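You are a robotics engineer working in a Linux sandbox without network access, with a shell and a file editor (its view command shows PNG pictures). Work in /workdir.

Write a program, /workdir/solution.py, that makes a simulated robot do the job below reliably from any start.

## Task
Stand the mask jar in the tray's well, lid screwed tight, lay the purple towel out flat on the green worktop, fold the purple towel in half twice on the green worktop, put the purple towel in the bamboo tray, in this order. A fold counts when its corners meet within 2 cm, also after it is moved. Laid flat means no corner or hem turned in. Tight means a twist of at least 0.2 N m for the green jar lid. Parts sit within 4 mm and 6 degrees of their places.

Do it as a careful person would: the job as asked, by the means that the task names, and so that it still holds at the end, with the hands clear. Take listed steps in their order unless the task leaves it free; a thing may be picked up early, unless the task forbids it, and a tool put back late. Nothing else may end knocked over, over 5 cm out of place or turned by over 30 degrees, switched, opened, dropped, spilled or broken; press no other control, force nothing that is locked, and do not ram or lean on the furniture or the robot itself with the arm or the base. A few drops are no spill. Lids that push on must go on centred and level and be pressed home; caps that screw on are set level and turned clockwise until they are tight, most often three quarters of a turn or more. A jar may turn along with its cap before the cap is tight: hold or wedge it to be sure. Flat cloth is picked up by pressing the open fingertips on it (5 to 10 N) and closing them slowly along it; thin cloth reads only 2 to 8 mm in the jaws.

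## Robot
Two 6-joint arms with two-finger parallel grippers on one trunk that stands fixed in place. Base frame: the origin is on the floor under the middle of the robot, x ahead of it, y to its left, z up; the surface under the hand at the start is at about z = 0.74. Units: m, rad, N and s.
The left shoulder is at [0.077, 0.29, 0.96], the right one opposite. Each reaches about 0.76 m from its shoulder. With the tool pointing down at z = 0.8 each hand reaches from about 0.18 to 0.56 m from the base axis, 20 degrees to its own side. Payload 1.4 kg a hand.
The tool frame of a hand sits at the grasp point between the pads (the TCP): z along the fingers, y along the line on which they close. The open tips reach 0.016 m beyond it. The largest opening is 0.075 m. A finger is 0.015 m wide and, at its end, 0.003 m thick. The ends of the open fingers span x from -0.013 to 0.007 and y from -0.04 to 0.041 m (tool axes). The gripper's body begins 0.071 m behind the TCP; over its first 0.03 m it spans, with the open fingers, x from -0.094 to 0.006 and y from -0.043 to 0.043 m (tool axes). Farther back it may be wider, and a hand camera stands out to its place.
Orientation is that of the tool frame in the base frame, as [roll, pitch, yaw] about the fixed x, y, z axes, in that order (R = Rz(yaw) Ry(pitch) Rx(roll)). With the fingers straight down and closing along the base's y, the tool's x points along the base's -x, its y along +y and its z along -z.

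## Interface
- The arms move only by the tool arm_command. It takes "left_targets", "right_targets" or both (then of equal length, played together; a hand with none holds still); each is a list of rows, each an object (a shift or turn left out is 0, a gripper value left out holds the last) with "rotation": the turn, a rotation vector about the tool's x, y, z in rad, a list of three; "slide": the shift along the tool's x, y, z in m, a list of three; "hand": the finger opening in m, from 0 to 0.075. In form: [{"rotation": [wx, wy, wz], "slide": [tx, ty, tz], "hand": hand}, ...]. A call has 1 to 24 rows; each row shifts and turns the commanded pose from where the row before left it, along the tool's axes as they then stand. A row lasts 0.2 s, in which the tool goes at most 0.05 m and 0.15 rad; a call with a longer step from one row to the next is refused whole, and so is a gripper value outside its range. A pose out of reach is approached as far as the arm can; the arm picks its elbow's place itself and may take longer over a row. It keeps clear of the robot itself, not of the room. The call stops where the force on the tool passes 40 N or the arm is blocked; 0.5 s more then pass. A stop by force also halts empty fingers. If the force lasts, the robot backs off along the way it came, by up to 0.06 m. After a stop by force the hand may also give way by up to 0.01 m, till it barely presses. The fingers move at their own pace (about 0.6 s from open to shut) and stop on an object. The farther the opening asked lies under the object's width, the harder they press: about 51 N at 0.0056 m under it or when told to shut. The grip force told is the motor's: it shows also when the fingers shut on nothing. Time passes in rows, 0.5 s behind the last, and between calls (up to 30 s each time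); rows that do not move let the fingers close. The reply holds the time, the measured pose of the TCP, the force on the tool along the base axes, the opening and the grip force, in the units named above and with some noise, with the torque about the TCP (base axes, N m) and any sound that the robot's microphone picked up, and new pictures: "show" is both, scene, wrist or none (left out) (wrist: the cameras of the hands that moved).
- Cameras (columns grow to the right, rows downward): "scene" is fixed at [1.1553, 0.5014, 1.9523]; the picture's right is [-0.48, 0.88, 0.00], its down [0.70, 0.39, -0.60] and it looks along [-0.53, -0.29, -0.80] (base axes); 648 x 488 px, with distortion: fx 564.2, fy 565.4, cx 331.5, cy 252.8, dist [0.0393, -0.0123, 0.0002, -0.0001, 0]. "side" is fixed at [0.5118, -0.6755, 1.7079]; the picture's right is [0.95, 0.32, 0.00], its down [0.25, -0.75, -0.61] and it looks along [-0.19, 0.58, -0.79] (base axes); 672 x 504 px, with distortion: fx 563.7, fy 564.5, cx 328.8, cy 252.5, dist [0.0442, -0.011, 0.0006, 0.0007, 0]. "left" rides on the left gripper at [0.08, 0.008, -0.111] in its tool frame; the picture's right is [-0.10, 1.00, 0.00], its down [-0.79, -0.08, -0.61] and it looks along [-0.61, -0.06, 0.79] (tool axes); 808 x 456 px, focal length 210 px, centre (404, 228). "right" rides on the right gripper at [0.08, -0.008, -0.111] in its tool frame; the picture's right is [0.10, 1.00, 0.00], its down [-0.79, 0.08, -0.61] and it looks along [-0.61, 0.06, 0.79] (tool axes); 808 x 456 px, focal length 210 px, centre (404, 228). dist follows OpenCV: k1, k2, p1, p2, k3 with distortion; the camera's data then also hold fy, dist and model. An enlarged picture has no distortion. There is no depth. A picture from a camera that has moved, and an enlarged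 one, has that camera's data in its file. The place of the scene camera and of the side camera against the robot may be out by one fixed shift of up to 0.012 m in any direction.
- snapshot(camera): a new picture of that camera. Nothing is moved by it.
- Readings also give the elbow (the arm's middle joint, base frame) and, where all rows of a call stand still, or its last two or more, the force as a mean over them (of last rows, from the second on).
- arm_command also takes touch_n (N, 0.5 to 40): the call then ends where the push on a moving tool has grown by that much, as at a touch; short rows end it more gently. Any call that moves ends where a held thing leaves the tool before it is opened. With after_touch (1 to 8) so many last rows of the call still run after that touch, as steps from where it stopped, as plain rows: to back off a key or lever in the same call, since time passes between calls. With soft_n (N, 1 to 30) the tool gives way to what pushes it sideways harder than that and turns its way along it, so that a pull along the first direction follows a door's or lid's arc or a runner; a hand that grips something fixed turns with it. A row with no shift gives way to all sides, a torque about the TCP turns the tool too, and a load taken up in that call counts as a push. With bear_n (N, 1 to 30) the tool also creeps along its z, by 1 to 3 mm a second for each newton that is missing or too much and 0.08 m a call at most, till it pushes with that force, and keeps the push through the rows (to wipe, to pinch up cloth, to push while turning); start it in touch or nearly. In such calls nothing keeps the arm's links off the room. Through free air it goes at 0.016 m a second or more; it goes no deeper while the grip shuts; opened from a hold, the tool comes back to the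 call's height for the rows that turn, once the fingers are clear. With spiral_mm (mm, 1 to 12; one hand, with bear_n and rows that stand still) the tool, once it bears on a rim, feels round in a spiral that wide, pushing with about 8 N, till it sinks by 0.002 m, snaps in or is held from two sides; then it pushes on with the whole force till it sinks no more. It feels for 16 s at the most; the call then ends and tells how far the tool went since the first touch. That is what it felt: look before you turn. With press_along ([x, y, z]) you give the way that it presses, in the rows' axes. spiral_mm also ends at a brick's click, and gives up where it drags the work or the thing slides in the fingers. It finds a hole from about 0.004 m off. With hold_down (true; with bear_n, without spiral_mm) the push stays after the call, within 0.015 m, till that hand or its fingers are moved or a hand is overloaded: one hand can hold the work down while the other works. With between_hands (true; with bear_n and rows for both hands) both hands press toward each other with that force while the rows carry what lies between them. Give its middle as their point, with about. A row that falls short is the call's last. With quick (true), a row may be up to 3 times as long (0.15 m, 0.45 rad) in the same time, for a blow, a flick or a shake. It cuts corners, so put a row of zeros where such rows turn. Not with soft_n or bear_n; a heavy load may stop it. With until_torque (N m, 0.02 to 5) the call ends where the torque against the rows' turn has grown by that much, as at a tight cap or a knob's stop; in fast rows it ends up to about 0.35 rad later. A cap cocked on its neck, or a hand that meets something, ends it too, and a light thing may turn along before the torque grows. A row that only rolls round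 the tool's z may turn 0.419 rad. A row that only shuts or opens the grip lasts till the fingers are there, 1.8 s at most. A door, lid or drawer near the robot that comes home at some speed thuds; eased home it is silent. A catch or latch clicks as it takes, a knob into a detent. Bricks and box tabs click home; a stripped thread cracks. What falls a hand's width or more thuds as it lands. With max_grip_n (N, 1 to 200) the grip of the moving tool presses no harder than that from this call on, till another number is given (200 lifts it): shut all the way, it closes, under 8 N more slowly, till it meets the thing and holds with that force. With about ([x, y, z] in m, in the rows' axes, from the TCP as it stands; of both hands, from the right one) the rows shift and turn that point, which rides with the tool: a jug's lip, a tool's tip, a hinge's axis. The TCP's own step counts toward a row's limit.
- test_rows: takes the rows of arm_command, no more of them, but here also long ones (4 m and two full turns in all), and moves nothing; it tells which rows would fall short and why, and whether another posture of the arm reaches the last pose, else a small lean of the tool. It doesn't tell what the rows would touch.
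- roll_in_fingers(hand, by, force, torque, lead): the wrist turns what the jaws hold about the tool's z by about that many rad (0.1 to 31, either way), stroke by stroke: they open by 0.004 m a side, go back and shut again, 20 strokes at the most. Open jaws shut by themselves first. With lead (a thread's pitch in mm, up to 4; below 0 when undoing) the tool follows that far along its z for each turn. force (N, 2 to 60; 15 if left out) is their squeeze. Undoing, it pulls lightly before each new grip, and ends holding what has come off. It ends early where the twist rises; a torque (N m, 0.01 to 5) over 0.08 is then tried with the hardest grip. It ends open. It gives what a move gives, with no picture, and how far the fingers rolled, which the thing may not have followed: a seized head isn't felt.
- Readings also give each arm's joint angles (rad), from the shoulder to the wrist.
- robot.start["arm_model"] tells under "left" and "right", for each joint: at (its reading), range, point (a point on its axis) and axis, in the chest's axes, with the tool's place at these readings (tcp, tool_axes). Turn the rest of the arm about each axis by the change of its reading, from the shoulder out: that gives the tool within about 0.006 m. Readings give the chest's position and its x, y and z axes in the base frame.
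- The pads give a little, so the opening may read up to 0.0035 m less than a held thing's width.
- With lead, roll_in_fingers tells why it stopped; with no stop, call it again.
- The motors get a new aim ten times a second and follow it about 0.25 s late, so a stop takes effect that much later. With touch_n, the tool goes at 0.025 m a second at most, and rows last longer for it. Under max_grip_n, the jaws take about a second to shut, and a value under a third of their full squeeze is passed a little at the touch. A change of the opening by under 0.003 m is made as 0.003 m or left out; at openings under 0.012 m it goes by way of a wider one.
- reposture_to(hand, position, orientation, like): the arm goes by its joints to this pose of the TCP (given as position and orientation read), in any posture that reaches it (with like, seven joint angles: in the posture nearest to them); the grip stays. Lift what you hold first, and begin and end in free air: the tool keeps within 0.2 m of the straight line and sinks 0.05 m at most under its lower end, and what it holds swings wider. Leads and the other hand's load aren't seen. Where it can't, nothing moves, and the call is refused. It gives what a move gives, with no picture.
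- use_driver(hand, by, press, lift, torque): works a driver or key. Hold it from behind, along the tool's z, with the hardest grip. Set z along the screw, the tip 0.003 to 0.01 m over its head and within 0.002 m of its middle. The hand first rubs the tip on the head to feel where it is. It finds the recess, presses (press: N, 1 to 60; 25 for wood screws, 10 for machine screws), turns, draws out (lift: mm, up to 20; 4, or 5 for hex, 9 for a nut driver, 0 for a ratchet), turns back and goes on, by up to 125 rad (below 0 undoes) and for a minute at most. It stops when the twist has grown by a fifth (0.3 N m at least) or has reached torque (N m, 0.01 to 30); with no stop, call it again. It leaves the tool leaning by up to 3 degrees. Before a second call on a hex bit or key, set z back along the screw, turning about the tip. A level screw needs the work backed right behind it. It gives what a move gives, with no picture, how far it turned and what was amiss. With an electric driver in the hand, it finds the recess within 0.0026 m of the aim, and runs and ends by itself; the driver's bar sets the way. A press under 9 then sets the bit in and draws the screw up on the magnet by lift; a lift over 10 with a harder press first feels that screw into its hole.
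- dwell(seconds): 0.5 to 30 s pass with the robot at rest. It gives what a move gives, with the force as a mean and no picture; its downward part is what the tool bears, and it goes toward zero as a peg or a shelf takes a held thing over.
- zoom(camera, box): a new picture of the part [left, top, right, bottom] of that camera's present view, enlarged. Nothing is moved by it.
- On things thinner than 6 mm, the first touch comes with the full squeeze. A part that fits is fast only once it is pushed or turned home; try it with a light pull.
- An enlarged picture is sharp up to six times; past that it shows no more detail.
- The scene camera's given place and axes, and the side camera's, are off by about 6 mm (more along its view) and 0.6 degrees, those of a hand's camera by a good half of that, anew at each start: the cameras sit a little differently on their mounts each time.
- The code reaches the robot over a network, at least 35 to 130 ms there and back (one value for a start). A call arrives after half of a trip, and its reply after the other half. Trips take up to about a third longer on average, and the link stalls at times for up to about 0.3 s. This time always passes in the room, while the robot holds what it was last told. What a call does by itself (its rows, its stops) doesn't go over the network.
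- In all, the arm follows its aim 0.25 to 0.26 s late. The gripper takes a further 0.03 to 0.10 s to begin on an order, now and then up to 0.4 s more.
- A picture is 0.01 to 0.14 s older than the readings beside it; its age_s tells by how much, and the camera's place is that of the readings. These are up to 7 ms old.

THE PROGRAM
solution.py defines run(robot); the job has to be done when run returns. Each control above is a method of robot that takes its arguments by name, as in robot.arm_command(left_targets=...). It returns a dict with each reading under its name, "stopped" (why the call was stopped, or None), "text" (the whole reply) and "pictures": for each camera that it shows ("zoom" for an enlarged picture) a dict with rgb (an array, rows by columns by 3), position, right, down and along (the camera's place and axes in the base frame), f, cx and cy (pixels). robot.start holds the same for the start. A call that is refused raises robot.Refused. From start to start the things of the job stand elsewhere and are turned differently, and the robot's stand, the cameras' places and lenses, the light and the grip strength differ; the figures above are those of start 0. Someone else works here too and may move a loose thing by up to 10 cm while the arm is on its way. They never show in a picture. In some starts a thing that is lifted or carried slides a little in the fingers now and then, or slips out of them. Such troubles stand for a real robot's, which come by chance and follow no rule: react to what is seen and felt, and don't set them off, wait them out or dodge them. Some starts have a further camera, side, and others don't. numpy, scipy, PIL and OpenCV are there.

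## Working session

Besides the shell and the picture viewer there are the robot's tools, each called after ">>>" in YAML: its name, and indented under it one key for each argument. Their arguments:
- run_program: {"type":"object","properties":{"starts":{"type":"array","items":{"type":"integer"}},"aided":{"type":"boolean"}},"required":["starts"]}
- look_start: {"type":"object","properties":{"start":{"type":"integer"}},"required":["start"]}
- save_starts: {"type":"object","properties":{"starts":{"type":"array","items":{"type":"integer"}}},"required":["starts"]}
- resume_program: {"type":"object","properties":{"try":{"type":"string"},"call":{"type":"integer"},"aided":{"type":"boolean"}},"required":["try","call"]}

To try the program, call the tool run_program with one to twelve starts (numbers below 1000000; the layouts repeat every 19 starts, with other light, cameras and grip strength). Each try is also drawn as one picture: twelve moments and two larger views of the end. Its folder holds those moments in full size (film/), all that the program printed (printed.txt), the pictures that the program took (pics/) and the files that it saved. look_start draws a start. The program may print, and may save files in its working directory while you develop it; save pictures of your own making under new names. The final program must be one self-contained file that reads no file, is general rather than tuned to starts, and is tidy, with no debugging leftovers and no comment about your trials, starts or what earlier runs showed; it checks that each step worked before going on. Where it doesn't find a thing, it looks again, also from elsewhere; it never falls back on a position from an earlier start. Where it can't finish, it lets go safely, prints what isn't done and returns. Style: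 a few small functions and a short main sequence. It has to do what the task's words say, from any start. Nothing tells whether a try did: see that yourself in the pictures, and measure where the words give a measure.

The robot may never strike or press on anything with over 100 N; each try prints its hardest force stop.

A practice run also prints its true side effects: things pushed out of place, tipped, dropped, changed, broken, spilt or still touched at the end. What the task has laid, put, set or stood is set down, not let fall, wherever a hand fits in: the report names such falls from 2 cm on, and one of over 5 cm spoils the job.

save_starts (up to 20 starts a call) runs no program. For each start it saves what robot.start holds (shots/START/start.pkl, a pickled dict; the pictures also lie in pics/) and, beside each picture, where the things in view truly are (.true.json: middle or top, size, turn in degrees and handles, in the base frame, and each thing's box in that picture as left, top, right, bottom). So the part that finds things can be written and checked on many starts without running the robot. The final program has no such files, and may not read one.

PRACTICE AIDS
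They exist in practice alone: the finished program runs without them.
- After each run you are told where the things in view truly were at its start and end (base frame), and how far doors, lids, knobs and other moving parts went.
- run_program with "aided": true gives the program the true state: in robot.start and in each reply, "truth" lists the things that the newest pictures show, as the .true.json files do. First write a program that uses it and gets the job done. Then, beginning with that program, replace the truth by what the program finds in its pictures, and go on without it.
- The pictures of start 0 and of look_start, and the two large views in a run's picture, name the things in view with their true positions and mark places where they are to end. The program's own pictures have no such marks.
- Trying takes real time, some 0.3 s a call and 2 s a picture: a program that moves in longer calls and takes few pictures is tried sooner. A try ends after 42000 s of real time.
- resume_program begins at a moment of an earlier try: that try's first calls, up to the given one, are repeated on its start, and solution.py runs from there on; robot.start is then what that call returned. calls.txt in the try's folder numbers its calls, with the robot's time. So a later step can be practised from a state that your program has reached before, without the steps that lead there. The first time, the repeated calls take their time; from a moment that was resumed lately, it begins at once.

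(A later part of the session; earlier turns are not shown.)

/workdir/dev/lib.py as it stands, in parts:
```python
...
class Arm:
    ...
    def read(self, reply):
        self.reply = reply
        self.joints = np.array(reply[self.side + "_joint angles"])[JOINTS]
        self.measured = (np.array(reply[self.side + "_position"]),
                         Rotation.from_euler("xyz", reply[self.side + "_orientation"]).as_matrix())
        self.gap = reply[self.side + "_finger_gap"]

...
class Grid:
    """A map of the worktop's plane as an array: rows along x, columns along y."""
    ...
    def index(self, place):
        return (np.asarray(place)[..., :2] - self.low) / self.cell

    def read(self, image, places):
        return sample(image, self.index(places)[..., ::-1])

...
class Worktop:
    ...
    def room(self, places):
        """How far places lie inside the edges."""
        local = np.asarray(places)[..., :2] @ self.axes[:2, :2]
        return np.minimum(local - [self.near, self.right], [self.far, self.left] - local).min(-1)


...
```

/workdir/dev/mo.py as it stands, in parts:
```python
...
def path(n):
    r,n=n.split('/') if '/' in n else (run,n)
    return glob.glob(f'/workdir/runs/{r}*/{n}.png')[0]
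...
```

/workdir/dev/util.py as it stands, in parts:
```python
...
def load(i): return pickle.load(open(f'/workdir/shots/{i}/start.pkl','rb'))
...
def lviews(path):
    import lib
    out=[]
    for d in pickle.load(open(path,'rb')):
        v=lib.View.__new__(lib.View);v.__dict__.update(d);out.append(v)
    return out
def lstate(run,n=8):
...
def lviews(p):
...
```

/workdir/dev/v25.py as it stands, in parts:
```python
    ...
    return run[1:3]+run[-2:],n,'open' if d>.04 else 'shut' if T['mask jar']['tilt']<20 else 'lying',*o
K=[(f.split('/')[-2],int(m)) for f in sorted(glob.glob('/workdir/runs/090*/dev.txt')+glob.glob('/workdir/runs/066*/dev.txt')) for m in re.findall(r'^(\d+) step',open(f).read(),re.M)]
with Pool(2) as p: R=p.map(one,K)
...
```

```bash
cd /workdir/runs && grep -h -B1 -A0 "  ! " 120_start*/dev.txt | grep -v "^--" | grep -v "can't take that" | sed 's/hand out of reach, approached as far as the arm can//' | grep -B1 "  ! " | grep -v "^--"| cut -c1-190 | head -60; grep -n "" 120_start218/dev.txt | sed -n '/TOWEL DONE/,$p' | cut -c1-200 | head -14
```

```text
91 stroke l [355 238 219] [0.01 -0.0 1.33] Fz -0.7 gap 54.0 r [353 239 180] [0.44 1.13 2.2] Fz -0.5 gap 53.3
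  ! 110 arm_command ['stopped in row 3 (left hand): the torque grew by the amount asked; the commanded pose is now the measured one']
105 stroke l [352 237 216] [-0.01 0.0 1.33] Fz -0.9 gap 54.0 r [349 240 177] [0.44 1.13 1.57] Fz 0.1 gap 53.5
  ! 124 arm_command ['stopped in row 3 (left hand): the torque grew by the amount asked; the commanded pose is now the measured one']
72 stroke l [349 239 216] [-0.01 0.0 1.3] Fz -1.2 gap 54.5 r [345 241 179] [0.42 1.15 -0.18] Fz -0.6 gap 55.4
  ! 91 arm_command ['stopped in row 3 (left hand): the torque grew by the amount asked; the commanded pose is now the measured one']
294 grip [243.    7.8] -0.33
  ! 297 arm_command ["right : row 3 (row 3: the arm would meet the robot's body; short by 0.004 m and 0.0 rad)"]
73 stroke l [349 240 220] [-0.0 0.01 1.3] Fz -0.3 gap 54.6 r [350 241 175] [0.42 1.15 0.52] Fz -0.5 gap 52.8
  ! 92 arm_command ['stopped in row 6 (left hand): the torque grew by the amount asked; the commanded pose is now the measured one']
513 grip [502.6   3.6] -1.93
  ! 520 arm_command ['left : row 14 (row 14: the arm would meet the other arm; short by 0.01 m and 0.087 rad)']
  ! 524 arm_command ['left : row 2 (row 2: the arm would meet the other arm; short by 0.012 m and 0.087 rad)']
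  ! 528 arm_command ['left : row 1 (row 1: the arm would meet the other arm; short by 0.012 m and 0.087 rad)']
693 FAILED the fingers missed the towel
  ! 694 arm_command ['right : row 5 (row 5: the arm would meet the other arm; short by 0.02 m and 0.0 rad)']
77 stroke l [351 238 217] [-0.0 0.0 1.34] Fz 0.6 gap 54.4 r [349 240 178] [0.45 1.12 2.79] Fz -1.5 gap 53.2
  ! 96 arm_command ['stopped in row 3 (left hand): the torque grew by the amount asked; the commanded pose is now the measured one']
73 stroke l [355 239 220] [0.0 0.0 1.37] Fz -0.4 gap 54.5 r [354 239 181] [0.46 1.11 2.87] Fz 0.0 gap 53.2
  ! 92 arm_command ['stopped in row 3 (left hand): the torque grew by the amount asked; the commanded pose is now the measured one']
314 grip [208.8   6.8] -0.02025
  ! 317 arm_command ["right : row 3 (row 3: the arm would meet the robot's body; short by 0.003 m and 0.0 rad)"]
86 stroke l [349 239 220] [-0.01 0.01 1.3] Fz -0.7 gap 54.2 r [345 241 180] [0.42 1.15 1.11] Fz -0.1 gap 53.1
  ! 105 arm_command ['stopped in row 8 (left hand): the torque grew by the amount asked; the commanded pose is now the measured one']
133 at r [278 -87 53] [-0.0 -0.0 0.76] Fz 0.2 gap 75.1 [278.3 -87.4  53. ]
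  ! 136 arm_command ['stopped in row 5 (right hand): the held thing left the tool; the commanded pose is now the measured one']
406 stow [247.6 211.7] [157.1 232.8] 2.23
  ! 410 arm_command ["right : row 5 (row 5: the arm would meet the robot's body; short by 0.009 m and 0.07 rad)"]
418 stow [ 51.5 211.5] [162.4 209.6] 0.28
  ! 421 arm_command ["right : row 4 (row 4: the arm would meet the robot's body; short by 0.015 m and 0.07 rad)"]
429 stow [ 20.1 208.5] [161.8 211.1] 0.06493
  ! 432 arm_command ["right : row 3 (row 3: the arm would meet the robot's body; short by 0.004 m and 0.0 rad)"]
84 stroke l [352 241 219] [0.0 0.0 1.32] Fz 0.6 gap 54.0 r [349 241 183] [0.43 1.14 1.06] Fz -0.9 gap 54.7
  ! 103 arm_command ['stopped in row 3 (left hand): the torque grew by the amount asked; the commanded pose is now the measured one']
79 at l [448 230 53] [0.0 -0.0 -0.48] Fz 1.3 gap 75.1 [448.  230.7  53. ]
  ! 82 arm_command ['stopped in row 5 (left hand): the held thing left the tool; the commanded pose is now the measured one']
113 stroke l [355 237 220] [0.01 0.0 1.36] Fz -0.2 gap 54.4 r [354 239 180] [0.45 1.12 2.09] Fz 0.3 gap 53.0
  ! 132 arm_command ['stopped in row 3 (left hand): the torque grew by the amount asked; the commanded pose is now the measured one']
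217 grip [ 498.9 -105.3] 0.50
  ! 220 arm_command ['right : row 4 (row 4: the arm would meet the other arm; short by 0.005 m and 0.0 rad)']
  ! 225 arm_command ['right : row 4 (row 4: the arm would meet the other arm; short by 0.013 m and 0.0 rad)']
  ! 230 arm_command ['right : row 4 (row 4: the arm would meet the other arm; short by 0.009 m and 0.0 rad)']
230 FAILED a hand was stopped over the towel
  ! 231 arm_command ['left : row 1 (row 1: the arm would meet the other arm; short by 0.018 m and 0.0 rad)']
291 pinch r [313 231 22] [-0.24 0.43 -0.94] Fz 7.2 gap 3.1
  ! 292 arm_command ['stopped in row 13 (right hand): the held thing left the tool; the commanded pose is now the measured one']
140 stroke l [357 238 219] [0.0 0.01 1.37] Fz -0.6 gap 54.2 r [351 240 180] [0.45 1.12 2.72] Fz -0.8 gap 53.0
  ! 159 arm_command ['stopped in row 3 (left hand): the torque grew by the amount asked; the commanded pose is now the measured one']
394 grip [248.   26.6] -0.19
  ! 397 arm_command ["right : row 3 (row 3: the arm would meet the robot's body; short by 0.006 m and 0.0 rad)"]
76 stroke l [348 243 219] [-0.01 0.0 1.3] Fz -0.3 gap 54.6 r [345 244 173] [0.42 1.15 -2.55] Fz -1.0 gap 53.0
  ! 95 arm_command ['stopped in row 12 (left hand): the torque grew by the amount asked; the commanded pose is now the measured one']
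129 at r [277 -134 52] [-0.01 -0.01 0.65] Fz 0.5 gap 74.9 [ 278.2 -132.7   53. ]
  ! 131 arm_command ['stopped in row 3 (right hand): the held thing left the tool; the commanded pose is now the measured one']
150 at r [288 -121 54] [0.0 -0.0 0.67] Fz -0.1 gap 74.6 [ 287.4 -121.    53. ]
  ! 153 arm_command ['stopped in row 6 (right hand): the held thing left the tool; the commanded pose is now the measured one']
210 at r [345 -171 37] [-0.23 0.55 -1.15] Fz 0.8 gap 74.9 [ 345.5 -171.9   36.4]
  ! 227 arm_command ["right : row 2 (row 2: the arm would meet the robot's body; short by 0.023 m and 0.0 rad)"]
492 grip [267.  224.4] -0.01159
  ! 502 arm_command ["right : row 1 (row 1: the arm would meet the robot's body; short by 0.013 m and 0.0 rad)"]
234:635 TOWEL DONE False 1 0
235:wall 1769.4413738250732 1050.4
```

```bash
cd /workdir/runs && sed -n '/^10[5-9] \|^11[0-9] /,/^43[0-9]/p' 120_start218/dev.txt | grep -v "corner\|crease\|far \|pinch\| grip\|stretch" | cut -c1-200 | head -70
```

```text
105 tight 0.005 l [352 238 219] [-0.0 0.0 0.96] Fz 0.0 gap 54.2 r [348 239 179] [0.44 1.13 1.83] Fz 0.3 gap 53.1
106 tight 0.16 l [351 238 219] [-0.0 0.0 0.94] Fz -1.7 gap 54.2 r [348 239 179] [0.44 1.13 1.79] Fz 0.2 gap 53.1
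107 tight 0.43 l [353 237 219] [-0.0 -0.0 0.92] Fz -1.4 gap 54.2 r [349 239 179] [0.45 1.12 1.84] Fz 0.4 gap 53.1
111 hold [m8] the closed jar [352.8 239.7 164.8] 0.16 0.0004233 [-1.3  0.  53.4]
117 hold [m9] the closed jar [279.8 -90.8  20.5] 0.27 0.0004233 [-1.8  0.  54.2]
119 down 0.004207
127 step [281. -89.]
127 pick the closed jar 0 0.76
130 measure [m10] the closed jar [279.8 -86.    0. ] 0.14 0.93
133 at r [278 -87 53] [-0.0 -0.0 0.76] Fz 0.2 gap 75.1 [278.3 -87.4  53. ]
  ! 136 arm_command ['stopped in row 5 (right hand): the held thing left the tool; the commanded pose is now the measured one']
136 FAILED a hand was stopped on its way
146 measure [m11] the fallen jar [242.5  34.3   0. ] 0.03977 [ 0.6  0.8 -0. ] 0.027
149 right 0.94 -0.72 0.84 [340. 170.]
149 pick the fallen jar -0.72 0.94
152 measure [m12] the fallen jar [240.7  37.1   0. ] 0.06538 0.96
155 at l [241 41 35] [-0.4 -0.56 0.94] Fz 0.2 gap 75.1 [243.7  41.2  35.8]
179 measure [m13] the fallen jar [349.8 165.3   0. ] 0.12 [0. 0. 1.] 0.027
179 step [349.8 165.3]
181 pick the closed jar 0 -0.44
184 measure [m14] the closed jar [349.5 164.8   0. ] 0.15 0.90
187 at l [348 166 53] [-0.0 -0.0 -0.44] Fz 0.7 gap 74.8 [347.7 165.6  53. ]
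192 hold [m15] the closed jar [280.2 -89.8  23.2] 0.26 -0.00221 [-2.2  0.  52.8]
194 down 0.004219
200 step [281. -86.]
200 pick the closed jar 0 0.77
203 measure [m16] the closed jar [279.  -83.2   0. ] 0.14 0.93
206 at r [277 -85 53] [-0.0 0.0 0.77] Fz 0.6 gap 74.8 [277.6 -84.6  53. ]
211 hold [m17] the closed jar [ 503.3 -401.3   45.2] 0.24 0.000114 [-2.  -0.  52.6]
211 measure [m18] the well [ 508.5 -402.5    0. ] 0.21 1.00
216 seat the well 0.00296 [ 2.  -0.6]
225 measure [m19] the fallen jar [ 516.2 -401.6    0. ] -0.03968 [ 0.6 -0.8  0. ] 0.027
225 right -0.94 0.12 0.12 [ 360. -230.]
225 pick the fallen jar 0.12 -0.94
228 measure [m20] the fallen jar [ 514.  -416.8    0. ] 0.02193 0.85
231 at r [514 -415 37] [0.08 -0.1 -0.95] Fz 1.8 gap 75.1 [ 512.1 -414.2   36.7]
232 FAILED the fingers missed the fallen jar
241 measure [m21] the fallen jar [ 466.2 -416.8    0. ] 0.03015 [0. 0. 1.] 0.027
241 step [ 466.2 -416.8]
JAR DONE True
244 shape 0.257 [[326 -41 3] [490 -82 3] [494 107 14] [343 -35 19]] open 0.27 top 74
244 edge 0.18 -0.19 1.00 -0.08818
251 shape 0.108 [[306 -68 3] [474 -244 20] [542 1 32] [345 -64 38]] open 0.4 top 56
280 shape 0.828 [[330 -210 10] [601 -257 5] [535 160 3] [440 40 10]] open 0.81 top 27
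280 edge 0.43 0.03326 1.00 -0.05028
299 shape 0.893 [[357 -177 8] [631 -162 7] [537 232 3] [379 252 3]] open 0.86 top 23
299 edge 0.43 -0.05258 -1.00 -0.27
317 shape 1.015 [[269 -244 5] [543 -223 7] [528 202 3] [254 187 3]] open 1.0 top 9
317 survey 0.03491 [1.2 0.4 3.  0.2] [-14.2 -17. ]
317 PARAMS 0 {'y': 0.0095, 'slack': 0.001, 'c1': {'left': 0.131, 'right': 0.1345}, 'c2': 0.219, 'over': -0.004, 'land': 0.009}
352 landed [8.7 0.7] [ 8.8 -1.3] [[449 -213 47] [475 -226 9] [498 210 3] [483 208 42]] open 0.5 top 47
355 LAY F1 [[497, 209, 3], [512, 204, 7], [483, -210, 8], [475, -226, 7]]
358 shape 0.508 [[483 -210 8] [475 -226 7] [497 209 3] [512 204 7]] open 0.51 top 21
371 landed [0.9 1.5] [ 446.2 -173.3]
385 beyond -2.4 true -3.2
390 landed [0.1 0.6] [ 445.2 -161.3]
403 LAY F2 [[491, -117, 3], [506, -121, 7], [509, -119, 14], [508, -123, 20]]
402 four [5, 12, 20, 26] [[2.0, -3.0], [0.0, -0.0], [-0.0, 0.0], [-0.0, 0.0]]
403 meet 0.01624 0.003885 0.003425 0.75
406 shape 0.276 [[509 -119 15] [508 -123 20] [491 -117 3] [506 -121 7]] open 0.26 top 43
406 stow [247.6 211.7] [157.1 232.8] 2.23
418 shape 0.244 [[127 -271 12] [131 -272 20] [134 -288 -3] [131 -273 5]] open 0.26 top 37
418 stow [ 51.5 211.5] [162.4 209.6] 0.28
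429 shape 0.221 [[108 -303 -19] [105 -304 -3] [127 -319 -31] [115 -306 -25]] open 0.26 top 36
429 stow [ 20.1 208.5] [161.8 211.1] 0.06493
440 shape 0.212 [[109 -310 -30] [102 -311 -14] [131 -325 -40] [116 -313 -36]] open 0.26 top 35
440 stow [  9.7 211. ] [160.6 211.8] 0.06174
444 drawn r [327 -543 50] [-0.01 0.01 0.5] Fz -0.2 gap 9.6
447 LAY IN [[222, -518, 8], [219, -512, 14], [216, -507, 21], [219, -500, 26]]
450 shape 0.152 [[216 -507 21] [219 -500 26] [222 -518 8] [219 -512 14]] open 0.25 top 44
```

View /workdir/runs/120_start218/film.png

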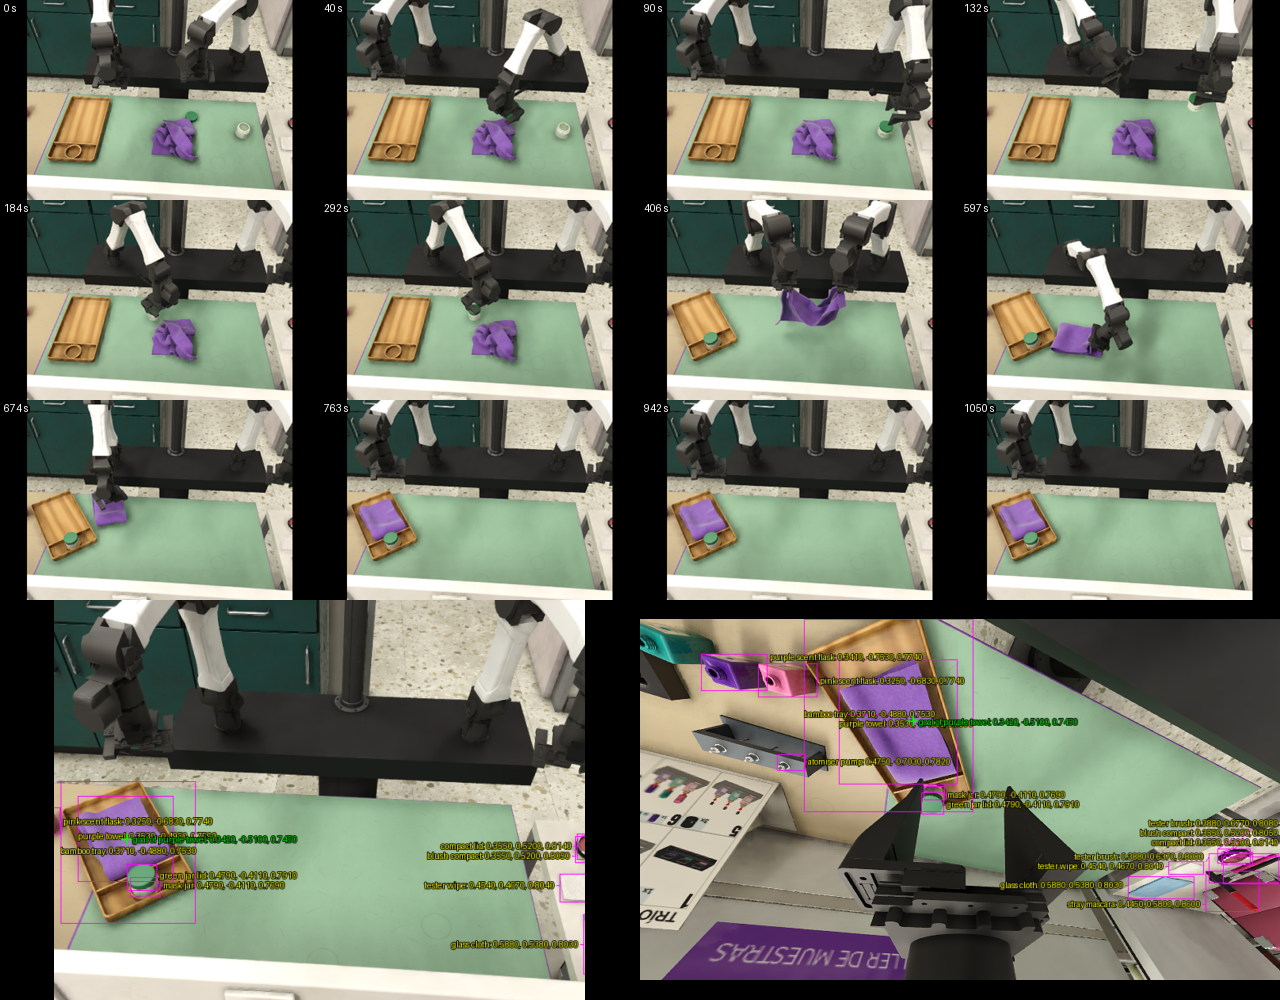

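```bash
cd /workdir/dev && cat parts/d_jar.py
```

```text
# ---------------------------------------------------------------- the jar

PAD = np.array([-0.002, 0.0, 0.01])          # the middle of the fingertips' pads, in the tool's axes
LID_SET = 0.042                              # height of the lid's lower edge as it lies on the neck
WELL_FLOOR = 0.005
MEETING = np.array([0.35, 0.24]), 0.17       # where, and how high, both hands hold the jar
SIDE_START = at([0.3, -0.05], 0.22), facing(1.15, 0.8)
SWINGS = np.array(sorted(np.arange(-1.65, 1.66, 0.15), key=abs))
PITCHES = np.arange(-0.72, 0.85, 0.12)
TIGHT = 0.4                                  # the twist at which the lid is left


class Hold:
    """How a thing sits in a hand: its foot in the tool's axes, and the hand's pitch with the thing upright.
    others are the places of the round things that it has to keep clear of."""

    def __init__(self, thing, pitch, others=()):
        self.thing, self.pitch, self.others = thing, pitch, others
        self.foot = PAD - thing.level * facing(0, pitch)[2]

    def tool(self, point, height, yaw):
        """The tool's pose at which the thing stands upright with its foot at this height."""
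        axes = facing(yaw, self.pitch)
        return at(point, height) - axes @ self.foot, axes

    def pose(self, tool, tilt=0.0):
        """The thing's pose, if it has swung between the pads by tilt."""
        swing = turn([0, tilt, 0])
        return tool[0] + tool[1] @ (PAD + swing @ (self.foot - PAD)), tool[1] @ swing @ facing(0, self.pitch).T

    def note(self, tool, pose):
        up = pose[1][:, 2] @ tool[1]
        self.foot, self.pitch = (pose[0] - tool[0]) @ tool[1] * [1, 0, 1], np.arctan2(-up[0], -up[2])


def holds_round(arm):
    return 0.048 < arm.gap < 0.058


def outward(arm, point):
    return heading(point - arm.points[0, :2])


def yaws(body, arm, hold, point, height, spare=0.0):
    """The yaws at which the hand can set its thing down at a point, or by spare beyond it; the most outward first."""
    point = point + spare * toward(outward(arm, point))
    for yaw in outward(arm, point) + SWINGS:
        if body.fits(arm, hold.tool(point, height + 0.04, yaw), hold.tool(point, height, yaw)):
            yield yaw


def can_set(*how):
    return next(yaws(*how), None) is not None


def choose(choices, what):
    for choice in choices:
        return choice
    raise Failed(f"no way was found to {what}")


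def can_take(body, arm, hold, point, yaw):
    """Whether the hand can come down on a thing at a point, or a little off it, and see it as it does."""
    poses = [hold.tool(point + spare * toward(outward(arm, point)), 0, yaw) for spare in (-0.008, 0.012)]
    in_sight = poses[0][0][0] + poses[0][1][0] @ (CAMERA - 0.03 * UP) > BAR
    return in_sight and all(body.fits(arm, shifted(backed_off(pose, 0.05), 0.04 * UP), pose) for pose in poses)


def holds(body, arm, thing, point, goal, others):
    """The holds and yaws that serve at the point and at the goal: first the upright ones with room for the fingers."""
    angles = outward(arm, point) + SWINGS
    across = 0.042 * toward(angles + np.pi / 2).T
    room = np.minimum(*clearance(body, np.array([point + across, point - across]), others))
    costs = 60 * np.maximum(0, 0.016 - room) + 0.05 * abs(SWINGS)
    pitches = [pitch for pitch in PITCHES if abs(pitch - 0.2) < 0.7 and can_set(body, arm, Hold(thing, pitch), *goal, 0.015)]
    for _, pitch, yaw in sorted((abs(pitch) + cost, pitch, yaw) for pitch in pitches for cost, yaw in zip(costs, angles)):
        if can_take(body, arm, hold := Hold(thing, pitch, others), point, yaw):
            yield hold, yaw


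def check_hold(body, arm, hold, view=None):
    """Looks how the thing sits in the fingers now."""
    if not holds_round(arm):
        raise Failed(f"{hold.thing.name} isn't in the hand")
    tool = arm.pose
    place, axes = hold.pose(tool)
    view = view or look(body, arm, place + 1.5 * hold.thing.points @ axes.T)
    tilts = np.r_[0:0.1:0.025, -0.025:-0.1:-0.025, 0.1:0.5:0.05, -0.1:-0.5:-0.05]
    pose, score = match(view, hold.thing, [hold.pose(tool, tilt) for tilt in tilts], tool[1].T[::2], 0.008, ~view.clear, doubt=7)
    trace("hold", view, hold.thing, pose, score, hold.pitch, hold.foot)
    hold.note(tool, pose)
    trace("held", hold.pitch, hold.foot)
    return pose


def close_on(body, arm, hold, point, yaw):
    """Finds a thing from just above it, and shuts the fingers on it."""
    thing = hold.thing
    above = (thing.height - thing.level + 0.025) / np.cos(hold.pitch)
    body.travel({arm: backed_off(hold.tool(point, 0, yaw), above)}, height=0.12, hand=OPEN, rest=2)
    point = measure(look(body, arm, surroundings(point, thing.height)), thing, point)
    pose = hold.tool(point, 0, yaw)
    body.settle(arm, backed_off(pose, above - 0.015), backed_off(pose, 0.006), pose)
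    trace("at", arm, pose)
    hold.note(arm.pose, (at(point, 0), np.eye(3)))
    body.grip([arm], 0)
    if not holds_round(arm):
        raise Failed(f"the fingers missed {thing.name}")
    return point


def lift(body, arm, hold, point, yaw):
    trace("pick", hold.thing.name, hold.pitch, yaw)
    point = close_on(body, arm, hold, point, yaw)
    arm.load = hold, point
    if body.go(arm, hold.tool(point, 0.025, yaw), step=0.015) or not holds_round(arm):
        raise Failed(f"{hold.thing.name} slipped out of the fingers")


def pick(body, arm, thing, point, goal, others=()):
    hold, yaw = choose(holds(body, arm, thing, point, goal, others), f"take {thing.name}")
    lift(body, arm, hold, point, yaw)
    return hold


def carry(body, arm, hold, point, height, yaw):
    """Takes a held thing to hover at a point, no higher than what lies on the way demands."""
    way, goal = np.linspace(hold.pose(arm.pose)[0][:2], point, 30), hold.tool(point, height, yaw)
    over = 0.1 if clearance(body, way, tray=False).min() < 0.03 else 0.065 if clearance(body, way, hold.others).min() < 0.06 else 0.025
    body.travel({arm: goal}, height=goal[0][2] - TOP - height + over, step=0.025, rest=2)


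def align(body, arm, hold, target, point, yaw):
    """Brings a held thing just over a target, after a look past it at the target; gives where that is."""
    height = target.height + 0.02
    past = next(point + by * toward(yaw) for by in (0.05, 0.035, 0.02, 0)
                if by == 0 or body.fits(arm, hold.tool(point + by * toward(yaw), height, yaw)))
    carry(body, arm, hold, past, height, yaw)
    view = look(body, arm, np.r_[surroundings(point, target.height), surroundings(past, height + hold.thing.height)])
    point = measure(view, target, point, hidden=outline(view, hold.thing, check_hold(body, arm, hold, view)))
    body.go(arm, hold.tool(point, height, yaw), step=0.02)
    return point


def press(body, arm, hold, point, height, yaw, force):
    """Lowers a held thing onto its seat; gives how far above the seat it stays."""
    body.settle(arm, hold.tool(point, height - arm.give(point, force), yaw))
    return hold.pose(arm.pose)[0][2] - TOP - height


def seat(body, arm, hold, target, point, height, yaw):
    """Lowers a held thing into its seat in a target; where it stays on the rim, tries round about."""
    point = align(body, arm, hold, target, point, yaw) - 0.001 * toward(outward(arm, point))
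    for shift in (0, *(0.0025 * toward(yaw + sixth * np.pi / 3) for sixth in (3, 0, 2, 5, 1, 4))):
        body.settle(arm, *(hold.tool(point + shift, target.height + gap, yaw) for gap in (0.009, 0.005, 0.002)))
        above = press(body, arm, hold, point + shift, height, yaw, 3)
        trace("seat", target.name, above, hold.pose(arm.pose)[0][:2] - point)
        if above < (target.height - height) / 2:
            arm.load = None
            return hold.pose(arm.pose)[0][:2]
    raise Failed(f"{hold.thing.name} did not go home")


def let_go(body, arm):
    """Takes the push off a thing, opens the fingers and draws them off it."""
    body.go(arm, arm.pose)
    body.grip([arm], OPEN)
    arm.load = None
    body.go(arm, backed_off(arm.aimed, 0.045))


def set_down(body, arm, hold, point):
    yaw = choose(yaws(body, arm, hold, point, 0), f"set {hold.thing.name} down")
    carry(body, arm, hold, point, 0.02, yaw)
    check_hold(body, arm, hold)
    body.settle(arm, hold.tool(point, 0.006, yaw))
    trace("down", press(body, arm, hold, point, 0, yaw, 3))
    let_go(body, arm)


def feel_down(body, arm, hold, point):
    """Lowers a thing whose place in the fingers is in doubt till it rests, and lets go."""
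    yaw = choose(yaws(body, arm, hold, point, 0), f"set {hold.thing.name} down")
    body.go(arm, raised(arm.aimed, 0.08))
    carry(body, arm, hold, point, 0.045, yaw)
    for height in np.arange(0.03, -0.06, -0.005):
        if body.go(arm, hold.tool(point, height, yaw)) or (arm.pose[0] - arm.aimed[0])[2] > 0.005:
            break
    let_go(body, arm)


def free_spot(body, cost, others=()):
    """The place on the worktop with room for the jar and the fingers that costs least."""
    places = Grid((0.28, -0.3), (0.6, 0.5), 0.01).points.reshape(-1, 2)
    room = np.minimum(clearance(body, places, others), body.worktop.room(places))
    return places[np.argmin(cost(places) + 20 * np.maximum(0, 0.06 - room))]


def outside_zone(body, places, margin=0.0):
    """How far places lie outside the zone in which the left hand can turn freely while it points down."""
    distance = norm(places - body.left.points[0, :2])
    beyond = np.maximum.reduce([distance - 0.41, 0.29 - places[..., 0], places[..., 1] - body.worktop.left + 0.045])
    return np.maximum(0, beyond + margin)


def twist(body, arm, centre, angle, **options):
    """Turns the hand clockwise about the upright through centre, by the angle or as far as it can."""
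    poses, (place, axes) = [], arm.aimed
    for swing in (turn(-part * UP) for part in np.sign(angle) * np.arange(0.12, abs(angle) + 0.01, 0.12)):
        pose = at(centre, 0) + swing @ (place - at(centre, 0)), swing @ axes
        if not body.fits(arm, shifted(pose, (arm.pose[0] - place) * UP)):
            break
        poses.append(pose)
    return 0.12 * len(poses), body.go(arm, *poses, **options)


def put_lid_on(body, lid, jar):
    """Sets the lid on the neck and turns it till the jar, pressed on the worktop, turns along."""
    arm = body.left
    hold = pick(body, arm, LID, lid, (jar, LID_SET), [jar])
    yaw = choose(sorted(yaws(body, arm, hold, jar, LID_SET, 0.01), reverse=True), "set the lid on")
    jar = seat(body, arm, hold, OPEN_JAR, jar, LID_SET, yaw)
    press(body, arm, hold, jar, LID_SET, yaw, 10)
    turned = twist(body, arm, jar, 3)[0]
    trace("turned", turned, arm)
    while turned < 5:
        jar = hold.pose(arm.pose)[0][:2]
        let_go(body, arm)
        hold = Hold(SHUT_JAR, 0.0)
        yaw = choose(sorted(yaws(body, arm, hold, jar, 0, 0.01), reverse=True), "turn the lid")
        jar = close_on(body, arm, hold, jar, yaw)
        press(body, arm, hold, jar, 0, yaw, 14)
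        turned += max(1, twist(body, arm, jar, 3)[0])
        trace("turned", turned, arm)
    let_go(body, arm)


def steady_jar(body, hold):
    """The right hand takes the jar's body from the side, while the left one holds it by the lid."""
    arm, foot = body.right, hold.pose(body.left.pose)[0]
    height, axes = foot[2] - TOP, facing(1.15, np.pi / 2)
    body.travel({arm: SIDE_START}, hand=OPEN, rest=0)
    body.settle(arm, *(backed_off((foot + RAISED_JAR.level * UP, axes), by) for by in (0.07, 0.045)))
    view = look(body, arm, surroundings(foot, height + 0.06, height))
    seen = match(view, RAISED_JAR, [(foot, np.eye(3))], axes.T[:2], 0.012, ~view.clear, doubt=2)[0][0]
    trace("measure", view, RAISED_JAR, (seen, np.eye(3)), seen - foot)
    body.settle(arm, *(backed_off((seen + RAISED_JAR.level * UP, axes), by) for by in (0.02, 0.006, 0)))
    body.grip([arm], 0)
    trace("side", arm, body.left)
    if not holds_round(arm):
        raise Failed("the right hand missed the jar")
    body.move({arm: [arm.pose] for arm in body.arms}, rest=2)


def draw_away(body):
    """The right hand lets go of the jar's body and leaves."""
    arm = body.right
    body.grip([arm], OPEN)
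    body.go(arm, backed_off(arm.aimed, 0.07), SIDE_START, station(arm, REST))


def twist_felt(body):
    return (body.reply["left_wrist_torque"][2] - body.reply["right_wrist_torque"][2]) / 2


def screw_home(body, hold):
    """One stroke of the left hand against the right one; gives whether the lid is tight."""
    arm, start = body.left, body.left.aimed
    trace("stroke", arm, body.right)
    if twist(body, arm, hold.pose(arm.aimed)[0], 2.2, step=0.02, until_torque=0.25)[1]:
        for _ in range(12):
            trace("tight", twist_felt(body), arm, body.right)
            if twist_felt(body) > TIGHT:
                return True
            body.send({arm: [{"rotation": [0, 0, 0.05]}, {}]})
            arm.aim = arm.aim[0], arm.aim[1] @ turn([0, 0, 0.05])
    body.grip([arm], OPEN)
    body.go(arm, start)
    body.settle(arm, hold.tool(*MEETING, heading(-start[1][:, 0])))
    body.grip([arm], 0)
    return False


def tighten(body, jar):
    """Lifts the jar by its lid and screws that tight against the other hand; gives how the jar is then held."""
    arm = body.left
    hold = pick(body, arm, SHUT_JAR, jar, MEETING)
    carry(body, arm, hold, *MEETING, 1.3)
    check_hold(body, arm, hold)
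    steady_jar(body, hold)
    tight = any(screw_home(body, hold) for _ in range(4))
    draw_away(body)
    check_hold(body, arm, hold)
    if not tight:
        raise Failed("the lid did not get tight")
    return hold


def shared_spot(body):
    return free_spot(body, lambda places: np.maximum(*(norm(places - arm.points[0, :2]) for arm in body.arms)))


def move(body, thing, point, goal, others=()):
    set_down(body, body.left, pick(body, body.left, thing, point, (goal, 0), others), goal)


def bring_near(body, thing, point, others=()):
    move(body, thing, point, free_spot(body, lambda places: 8 * outside_zone(body, places, 0.015) + norm(places - point), others), others)


def stand_in_well(body, jar, well):
    arm = body.right
    hold = pick(body, arm, SHUT_JAR, jar, (well, WELL_FLOOR))
    seat(body, arm, hold, WELL, well, WELL_FLOOR, choose(yaws(body, arm, hold, well, WELL_FLOOR, 0.008), "reach the well"))
    let_go(body, arm)


def closer_look(body, arm, lid):
    """Looks closely at a closed jar that may have fallen; gives it as it stands or lies, and where."""
    body.travel({arm: (at(lid, 0.12), facing(outward(arm, lid)))}, rest=2)
    view = look(body, arm, [at(lid + 0.07 * corner, height) for corner in CORNERS for height in (0, 0.07)])
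    tips = [(0, 0, 0), (np.pi, 0, 0)] + [(*(np.pi / 2 * toward(way)), 0) for way in np.radians(np.arange(0, 360, 12))]
    things = [Round("the fallen jar", 0.026, JAR_EDGES, tipped=tip, lift=lift) for tip in tips for lift in (0.001, 0.015, 0.03)]
    fits = [match(view, thing, [(at(lid, 0) - 0.02 * thing.axis * [1, 1, 0], np.eye(3))], np.eye(3)[:2], 0.022, ~view.clear) for thing in things]
    best = np.argmax([score - thing.level for thing, (_, score) in zip(things, fits)])
    trace("measure", view, things[best], *fits[best], things[best].axis / 1e3, things[best].level)
    return things[best], fits[best][0][0][:2]


def stand_up(body, arm, thing, point):
    """Tips a fallen jar back on its foot or, where the hand can't swing so far there, first brings it nearer."""
    goal = free_spot(body, lambda places: abs(norm(places - arm.points[0, :2]) - 0.31) + 0.2 * norm(places - point))
    ends = np.array([pitch for pitch in PITCHES if can_set(body, arm, Hold(thing, pitch), goal, 0)] + [0])
    if abs(thing.axis[2]) < 0.5:
        swings = {heading(thing.axis) + quarter * np.pi / 2: np.pi / 2 * np.cos(quarter * np.pi / 2) for quarter in range(4)}
    else:
        swings = {outward(arm, point) + swing: np.pi / 2 * (thing.axis[2] < 0) for swing in SWINGS}
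    tries = [(2 + abs(pitch), yaw, pitch, pitch) for yaw in swings for pitch in ends]
    tries += [(abs(end - pitch - swing), yaw, pitch, end) for yaw, swing in swings.items() for pitch in PITCHES for end in ends
              if abs(swing) > 1 and abs(end - pitch - swing) < 0.5]
    yaw, pitch, end = choose((how for _, *how in sorted(tries) if can_take(body, arm, Hold(thing, how[1]), point, how[0])), "take the fallen jar")
    trace("right", yaw, pitch, end, goal)
    lift(body, arm, Hold(thing, pitch), point, yaw)
    feel_down(body, arm, Hold(thing, end), goal)


def standing_jar(body):
    """Where the closed jar stands. If it has fallen, it is put right, and None is given."""
    jar = spot(body, is_lid, 0.047, 0.62)
    if jar is not None and not body.troubled:
        return jar
    if (lid := spot(body, is_lid, 0.035, 0.08)) is None:
        raise Failed("the jar was not found")
    arm = body.left if lid[1] > 0 else body.right
    thing, point = closer_look(body, arm, lid)
    body.troubled = thing.axis[2] < 0.5 or thing.level > 0.03
    return stand_up(body, arm, thing, point) if body.troubled else point


def closing_step(body, jar):
    lid, body.tight = spot_lid(body), False
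    if lid is None:
        raise Failed("the lid was not found")
    if outside_zone(body, jar):
        bring_near(body, OPEN_JAR, jar, [lid])
    elif outside_zone(body, lid, -0.07):
        bring_near(body, LID, lid, [jar])
    else:
        put_lid_on(body, lid, jar)


def placing_step(body, jar):
    shared = shared_spot(body)
    if not body.tight and outside_zone(body, jar, -0.02):
        bring_near(body, SHUT_JAR, jar)
    elif not body.tight:
        hold, body.tight = tighten(body, jar), True
        set_down(body, body.left, hold, shared if can_set(body, body.left, hold, shared, 0) else jar)
    elif norm(jar - body.right.points[0, :2]) > norm(shared - body.right.points[0, :2]) + 0.03 and jar[1] > 0:
        move(body, SHUT_JAR, jar, shared)
    else:
        stand_in_well(body, jar, body.tray.well)


def jar_step(body):
    """Looks where the jar and its lid are and takes the next step; gives whether the closed jar stands in the well."""
    look_round(body)
    if (jar := spot_open_jar(body)) is not None:
        closing_step(body, jar)
    elif (jar := standing_jar(body)) is not None:
        trace("step", jar)
        if body.tight and norm(jar - body.tray.well) < 0.015:
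            return True
        placing_step(body, jar)
    return False


def put_back(body):
    """After a mishap: sets down on a free spot what a hand still carries, and opens the hands."""
    if abs(body.right.pose[1][2, 2]) < 0.5:
        draw_away(body)
    for arm in body.arms:
        if arm.load and holds_round(arm):
            hold, point = arm.load
            feel_down(body, arm, hold, free_spot(body, lambda places: norm(places - point) + 0.5 * norm(places - arm.points[0, :2]), hold.others))
        elif arm.pose[0][2] < TOP + 0.1:
            let_go(body, arm)
```

```bash
cd /workdir/dev && ls ../runs/120_start218/ | grep -i "views\|state" | tr '\n' ' '; cat util.py | head -60; cat mo.py; python3 mo.py 120_start218 3 600 m19 m20 m21 m11 m13 m18
```

```text
state_127.pkl state_179.pkl state_200.pkl state_241.pkl state_244.pkl state_251.pkl state_280.pkl state_299.pkl state_317.pkl state_358.pkl state_406.pkl state_418.pkl state_429.pkl state_440.pkl state_450.pkl state_456.pkl state_462.pkl state_468.pkl state_474.pkl state_480.pkl state_486.pkl state_492.pkl state_498.pkl state_504.pkl state_510.pkl state_516.pkl state_522.pkl state_528.pkl state_534.pkl state_540.pkl state_546.pkl state_552.pkl state_558.pkl state_564.pkl state_570.pkl state_576.pkl state_582.pkl state_588.pkl state_594.pkl state_600.pkl state_606.pkl state_612.pkl state_618.pkl state_624.pkl state_630.pkl state_65.pkl state_9.pkl views.pkl views_127.pkl views_179.pkl views_200.pkl views_241.pkl views_244.pkl views_251.pkl views_280.pkl views_299.pkl views_317.pkl views_358.pkl views_406.pkl views_418.pkl views_429.pkl views_440.pkl views_450.pkl views_456.pkl views_462.pkl views_468.pkl views_474.pkl views_480.pkl views_486.pkl views_492.pkl views_498.pkl views_504.pkl views_510.pkl views_516.pkl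 views_522.pkl views_528.pkl views_534.pkl views_540.pkl views_546.pkl views_552.pkl views_558.pkl views_564.pkl views_570.pkl views_576.pkl views_582.pkl views_588.pkl views_594.pkl views_600.pkl views_606.pkl views_612.pkl views_618.pkl views_624.pkl views_630.pkl views_65.pkl import json,pickle,numpy as np,cv2
def load(i): return pickle.load(open(f'/workdir/shots/{i}/start.pkl','rb'))
def truth(i):
    d={}
    for c in ['scene','side','left','right']:
        try: t=json.load(open(f'/workdir/shots/{i}/pics/000_{c}.true.json'))
        except FileNotFoundError: continue
        for k in t['things']: d.setdefault(k['name'],k)
    return d
def proj(p,X):
    X=np.atleast_2d(np.asarray(X,float))-np.asarray(p['position'])
    x=X@np.asarray(p['right']);y=X@np.asarray(p['down']);z=X@np.asarray(p['along'])
    x=x/z;y=y/z
    if 'dist' in p:
        k1,k2,p1,p2,k3=p['dist'];r=x*x+y*y;s=1+k1*r+k2*r*r+k3*r**3
        x,y=x*s+2*p1*x*y+p2*(r+2*x*x),y*s+p1*(r+2*y*y)+2*p2*x*y
    u=np.c_[p['cx']+p['f']*x,p['cy']+p.get('fy',p['f'])*y]
    u[z<0.01]=np.nan
    return u
def montage(ims,cols,path,size=None):
    if size: ims=[cv2.resize(i,size,interpolation=cv2.INTER_AREA) for i in ims]
    H=max(i.shape[0] for i in ims);W=max(i.shape[1] for i in ims)
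    rows=(len(ims)+cols-1)//cols
    m=np.zeros((H*rows,W*cols,3),np.uint8)
    for j,i in enumerate(ims):
        if i.ndim==2: i=np.dstack([i]*3)
        m[(j//cols)*H:(j//cols)*H+i.shape[0],(j%cols)*W:(j%cols)*W+i.shape[1]]=i
    cv2.imwrite(path,m[:,:,::-1])
def lview(path):
    import lib
    d=pickle.load(open(path,'rb'));v=lib.View.__new__(lib.View);v.__dict__.update(d);return v

def lviews(path):
    import lib
    out=[]
    for d in pickle.load(open(path,'rb')):
        v=lib.View.__new__(lib.View);v.__dict__.update(d);out.append(v)
    return out
def lstate(run,n=8):
    import lib
    st=pickle.load(open(f'/workdir/runs/{run}/state_{n}.pkl','rb'));b=lib.Body.__new__(lib.Body)
    b.left,b.right=b.arms=lib.Arm.__new__(lib.Arm),lib.Arm.__new__(lib.Arm)
    for a,d in zip(b.arms,st['arms']): a.__dict__.update(d)
    b.worktop=lib.Worktop(st['top']);b.truth=st['truth'];c,mid,yaw=st['extra']['gauge']
    def mine(p):
        p=np.array(p,float);o=p.copy();o[...,:2]=(p[...,:2]-c+mid)@lib.turn([0,0,yaw])[:2,:2].T;return o
    b.mine=mine;return b

import types
def fix(v):
    v.arm=types.SimpleNamespace(side=v.arm,colour=v.colour);v.focal=float(np.ravel(v.focal)[0]);return v
_lv,_lvs=lview,lviews
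lview=lambda p:fix(_lv(p))
def lviews(p):
    import lib
    vs=[fix(v) for v in _lvs(p)]
    if p.endswith('/views.pkl'):
      for s in('left','right'):
        c=lib.worktop_colour([v for v in vs if v.arm.side==s])
        for v in vs:
import sys
from util import *
run=sys.argv[1];cols=int(sys.argv[2]);w=int(sys.argv[3])
import glob
def path(n):
    r,n=n.split('/') if '/' in n else (run,n)
    return glob.glob(f'/workdir/runs/{r}*/{n}.png')[0]
ims=[cv2.imread(path(n))[...,::-1] for n in sys.argv[4:]]
montage(ims,cols,'/workdir/pics/m.png',size=(w,w*ims[0].shape[0]//ims[0].shape[1]))
```

View /workdir/pics/m.png

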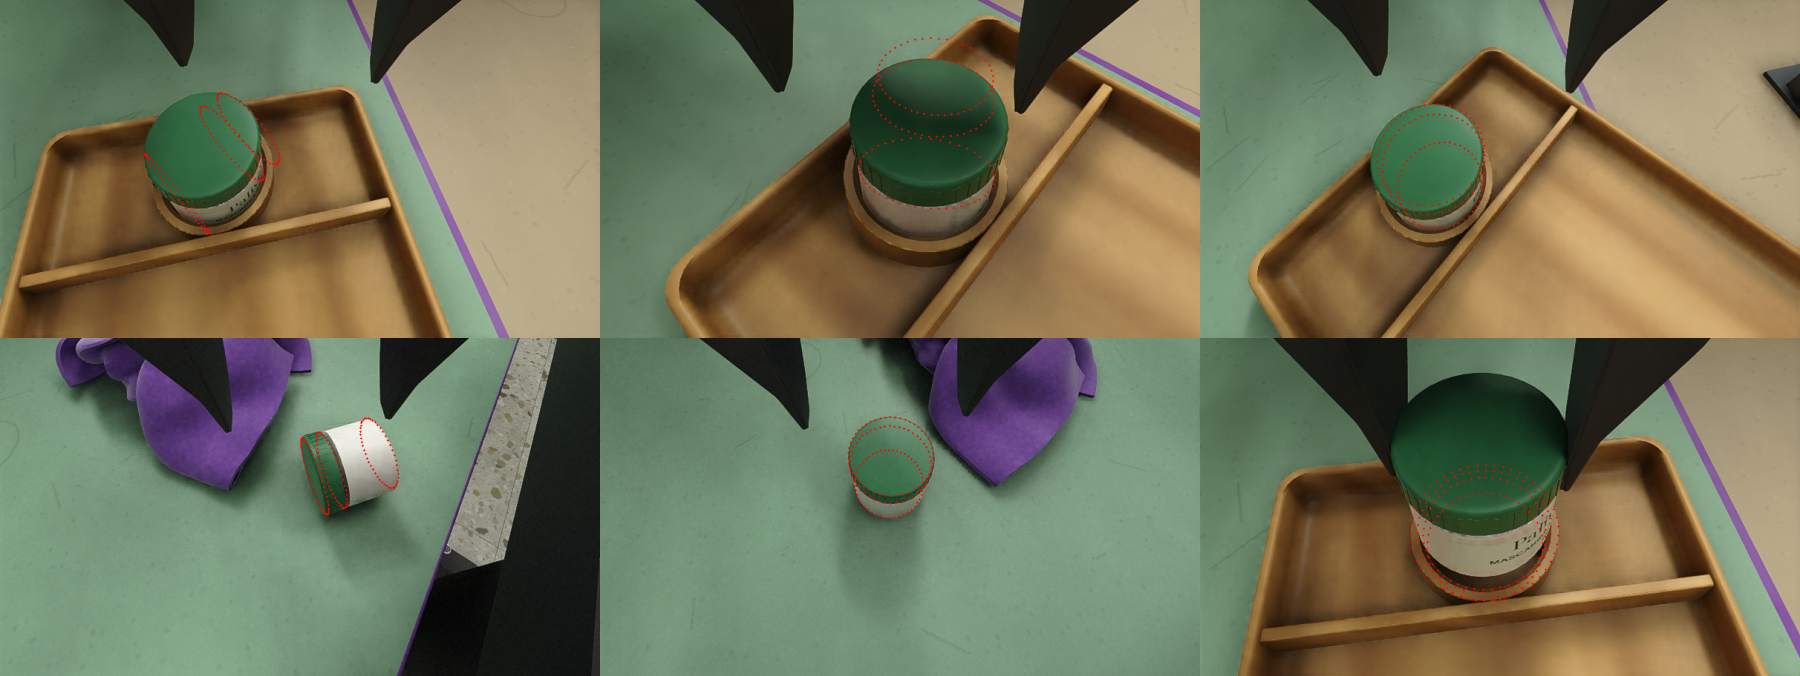

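```bash
cd /workdir/dev && cat > t_.py <<'E'
from util import *
import lib,glob,re,os
from lib import *
def sc(b,vs,h):
    grid=Grid(cell=0.003)
    share=ndimage.white_tophat(ndimage.gaussian_filter(grid.share(vs,is_lid,h)[0],1),round(0.08/grid.cell))
    s=ndimage.gaussian_filter(share,0.012/grid.cell)*(b.worktop.room(grid.points)>0.01)
    return s.max(),grid.points.reshape(-1,2)[s.argmax()]
for d in sorted(glob.glob('/workdir/runs/1[12][490]_start*')):
    L=open(d+'/dev.txt').read()
    if 'JAR DONE' not in L: continue
    ns=re.findall(r'^(\d+) step',L[:L.index('JAR DONE')],re.M);out=[]
    for n in ns:
        b=lstate(os.path.basename(d),n);vs=lviews(f'{d}/views_{n}.pkl');out.append('%.2f'%sc(b,vs,.047)[0])
    well=pickle.load(open(f'{d}/state_{n}.pkl','rb'))['tray']['well']
    print(os.path.basename(d),*out,np.round((sc(b,vs,.047)[1]-well)*1e3),'%.2f'%sc(b,vs,.052)[0],np.round(well,2))
E
python3 t_.py; ls ../runs/120_start218/pics | sed -n '1,400p' | grep "^2[12]" | tr '\n' ' '; sed -n '215,226p' ../runs/120_start218/calls.txt | cut -c1-100
```

```text
114_start0 0.94 0.95 0.89 [ 6. -6.] 0.90 [ 0.48 -0.35]
114_start12 0.95 0.94 0.92 [ 5. -1.] 0.92 [ 0.46 -0.3 ]
114_start13 0.94 0.95 0.71 [3. 3.] 0.70 [ 0.46 -0.35]
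114_start16 0.94 0.95 0.77 [0. 2.] 0.76 [ 0.47 -0.25]
114_start17 0.88 0.95 0.73 [1. 2.] 0.70 [ 0.47 -0.29]
114_start18 0.81 0.95 0.72 [5. 6.] 0.68 [ 0.47 -0.3 ]
114_start21 0.94 0.90 0.85 [ 1. -4.] 0.82 [ 0.47 -0.35]
114_start22 0.84 0.95 0.71 [5. 5.] 0.68 [ 0.58 -0.3 ]
114_start24 0.87 0.95 0.78 [ 4. -5.] 0.79 [ 0.48 -0.35]
114_start25 0.94 0.94 0.78 [ 4. -6.] 0.76 [ 0.47 -0.34]
114_start30 0.94 0.95 0.81 [-1. -1.] 0.81 [ 0.47 -0.41]
114_start8 0.93 0.95 0.67 [-0.  6.] 0.62 [ 0.52 -0.3 ]
119_start200 0.85 0.95 0.72 [8. 1.] 0.69 [ 0.58 -0.34]
119_start201 0.93 0.95 0.81 [-0.  0.] 0.80 [ 0.47 -0.41]
119_start202 0.95 0.95 0.78 [3. 1.] 0.78 [ 0.46 -0.3 ]
119_start203 0.94 0.95 0.75 [ 8. -2.] 0.74 [ 0.46 -0.35]
119_start204 0.95 0.95 0.88 [11. -6.] 0.88 [ 0.58 -0.35]
119_start205 0.94 0.95 0.77 [8. 6.] 0.74 [ 0.56 -0.3 ]
119_start206 0.94 0.95 0.77 [2. 2.] 0.77 [ 0.47 -0.25]
119_start207 0.95 0.95 0.95 0.94 0.88 [ 1. -2.] 0.87 [ 0.47 -0.3 ]
119_start208 0.89 0.95 0.78 [ 5. -1.] 0.77 [ 0.47 -0.3 ]
119_start209 0.94 0.92 0.85 [ 3. -5.] 0.85 [ 0.48 -0.35]
119_start210 0.95 0.95 0.93 0.91 [ 6. -1.] 0.89 [ 0.62 -0.29]
119_start211 0.95 0.94 0.75 [ 2. -1.] 0.75 [ 0.47 -0.35]
120_start212 0.95 0.95 0.93 [3. 1.] 0.92 [ 0.58 -0.3 ]
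120_start213 0.93 0.95 0.73 [ 7. -1.] 0.73 [ 0.57 -0.35]
120_start214 0.84 0.95 0.75 [ 1. -5.] 0.75 [ 0.48 -0.35]
120_start215 0.89 0.95 0.72 [1. 2.] 0.71 [ 0.47 -0.35]
120_start216 0.94 0.95 0.77 [ 9. -1.] 0.74 [ 0.57 -0.34]
120_start217 0.94 0.95 0.76 [ 4. -1.] 0.76 [ 0.52 -0.3 ]
120_start218 0.82 0.95 0.79 0.95 0.68 [-1. -8.] 0.68 [ 0.46 -0.41]
120_start219 0.88 0.95 0.70 [-1.  1.] 0.69 [ 0.58 -0.35]
120_start220 0.94 0.94 0.94 0.79 [-1. -4.] 0.80 [ 0.47 -0.41]
120_start221 0.95 0.95 0.84 [ 3. -4.] 0.84 [ 0.46 -0.3 ]
120_start222 0.93 0.95 0.94 0.94 0.87 [ 3. -4.] 0.87 [ 0.46 -0.35]
120_start223 0.94 0.95 0.89 [7. 2.] 0.84 [ 0.58 -0.35]
210_zoom.json 210_zoom.png 215_left.json 215_left.png 216_zoom.json 216_zoom.png 223_left.json 223_left.png 224_zoom.json 224_zoom.png 215 308.6 s arm_command
216 310.0 s arm_command
217 311.0 s arm_command
218 312.0 s arm_command
219 313.2 s arm_command
220 316.4 s arm_command
221 318.6 s arm_command
222 321.1 s arm_command
223 324.3 s arm_command
224 324.4 s snapshot
225 324.5 s zoom
226 332.2 s arm_command
```

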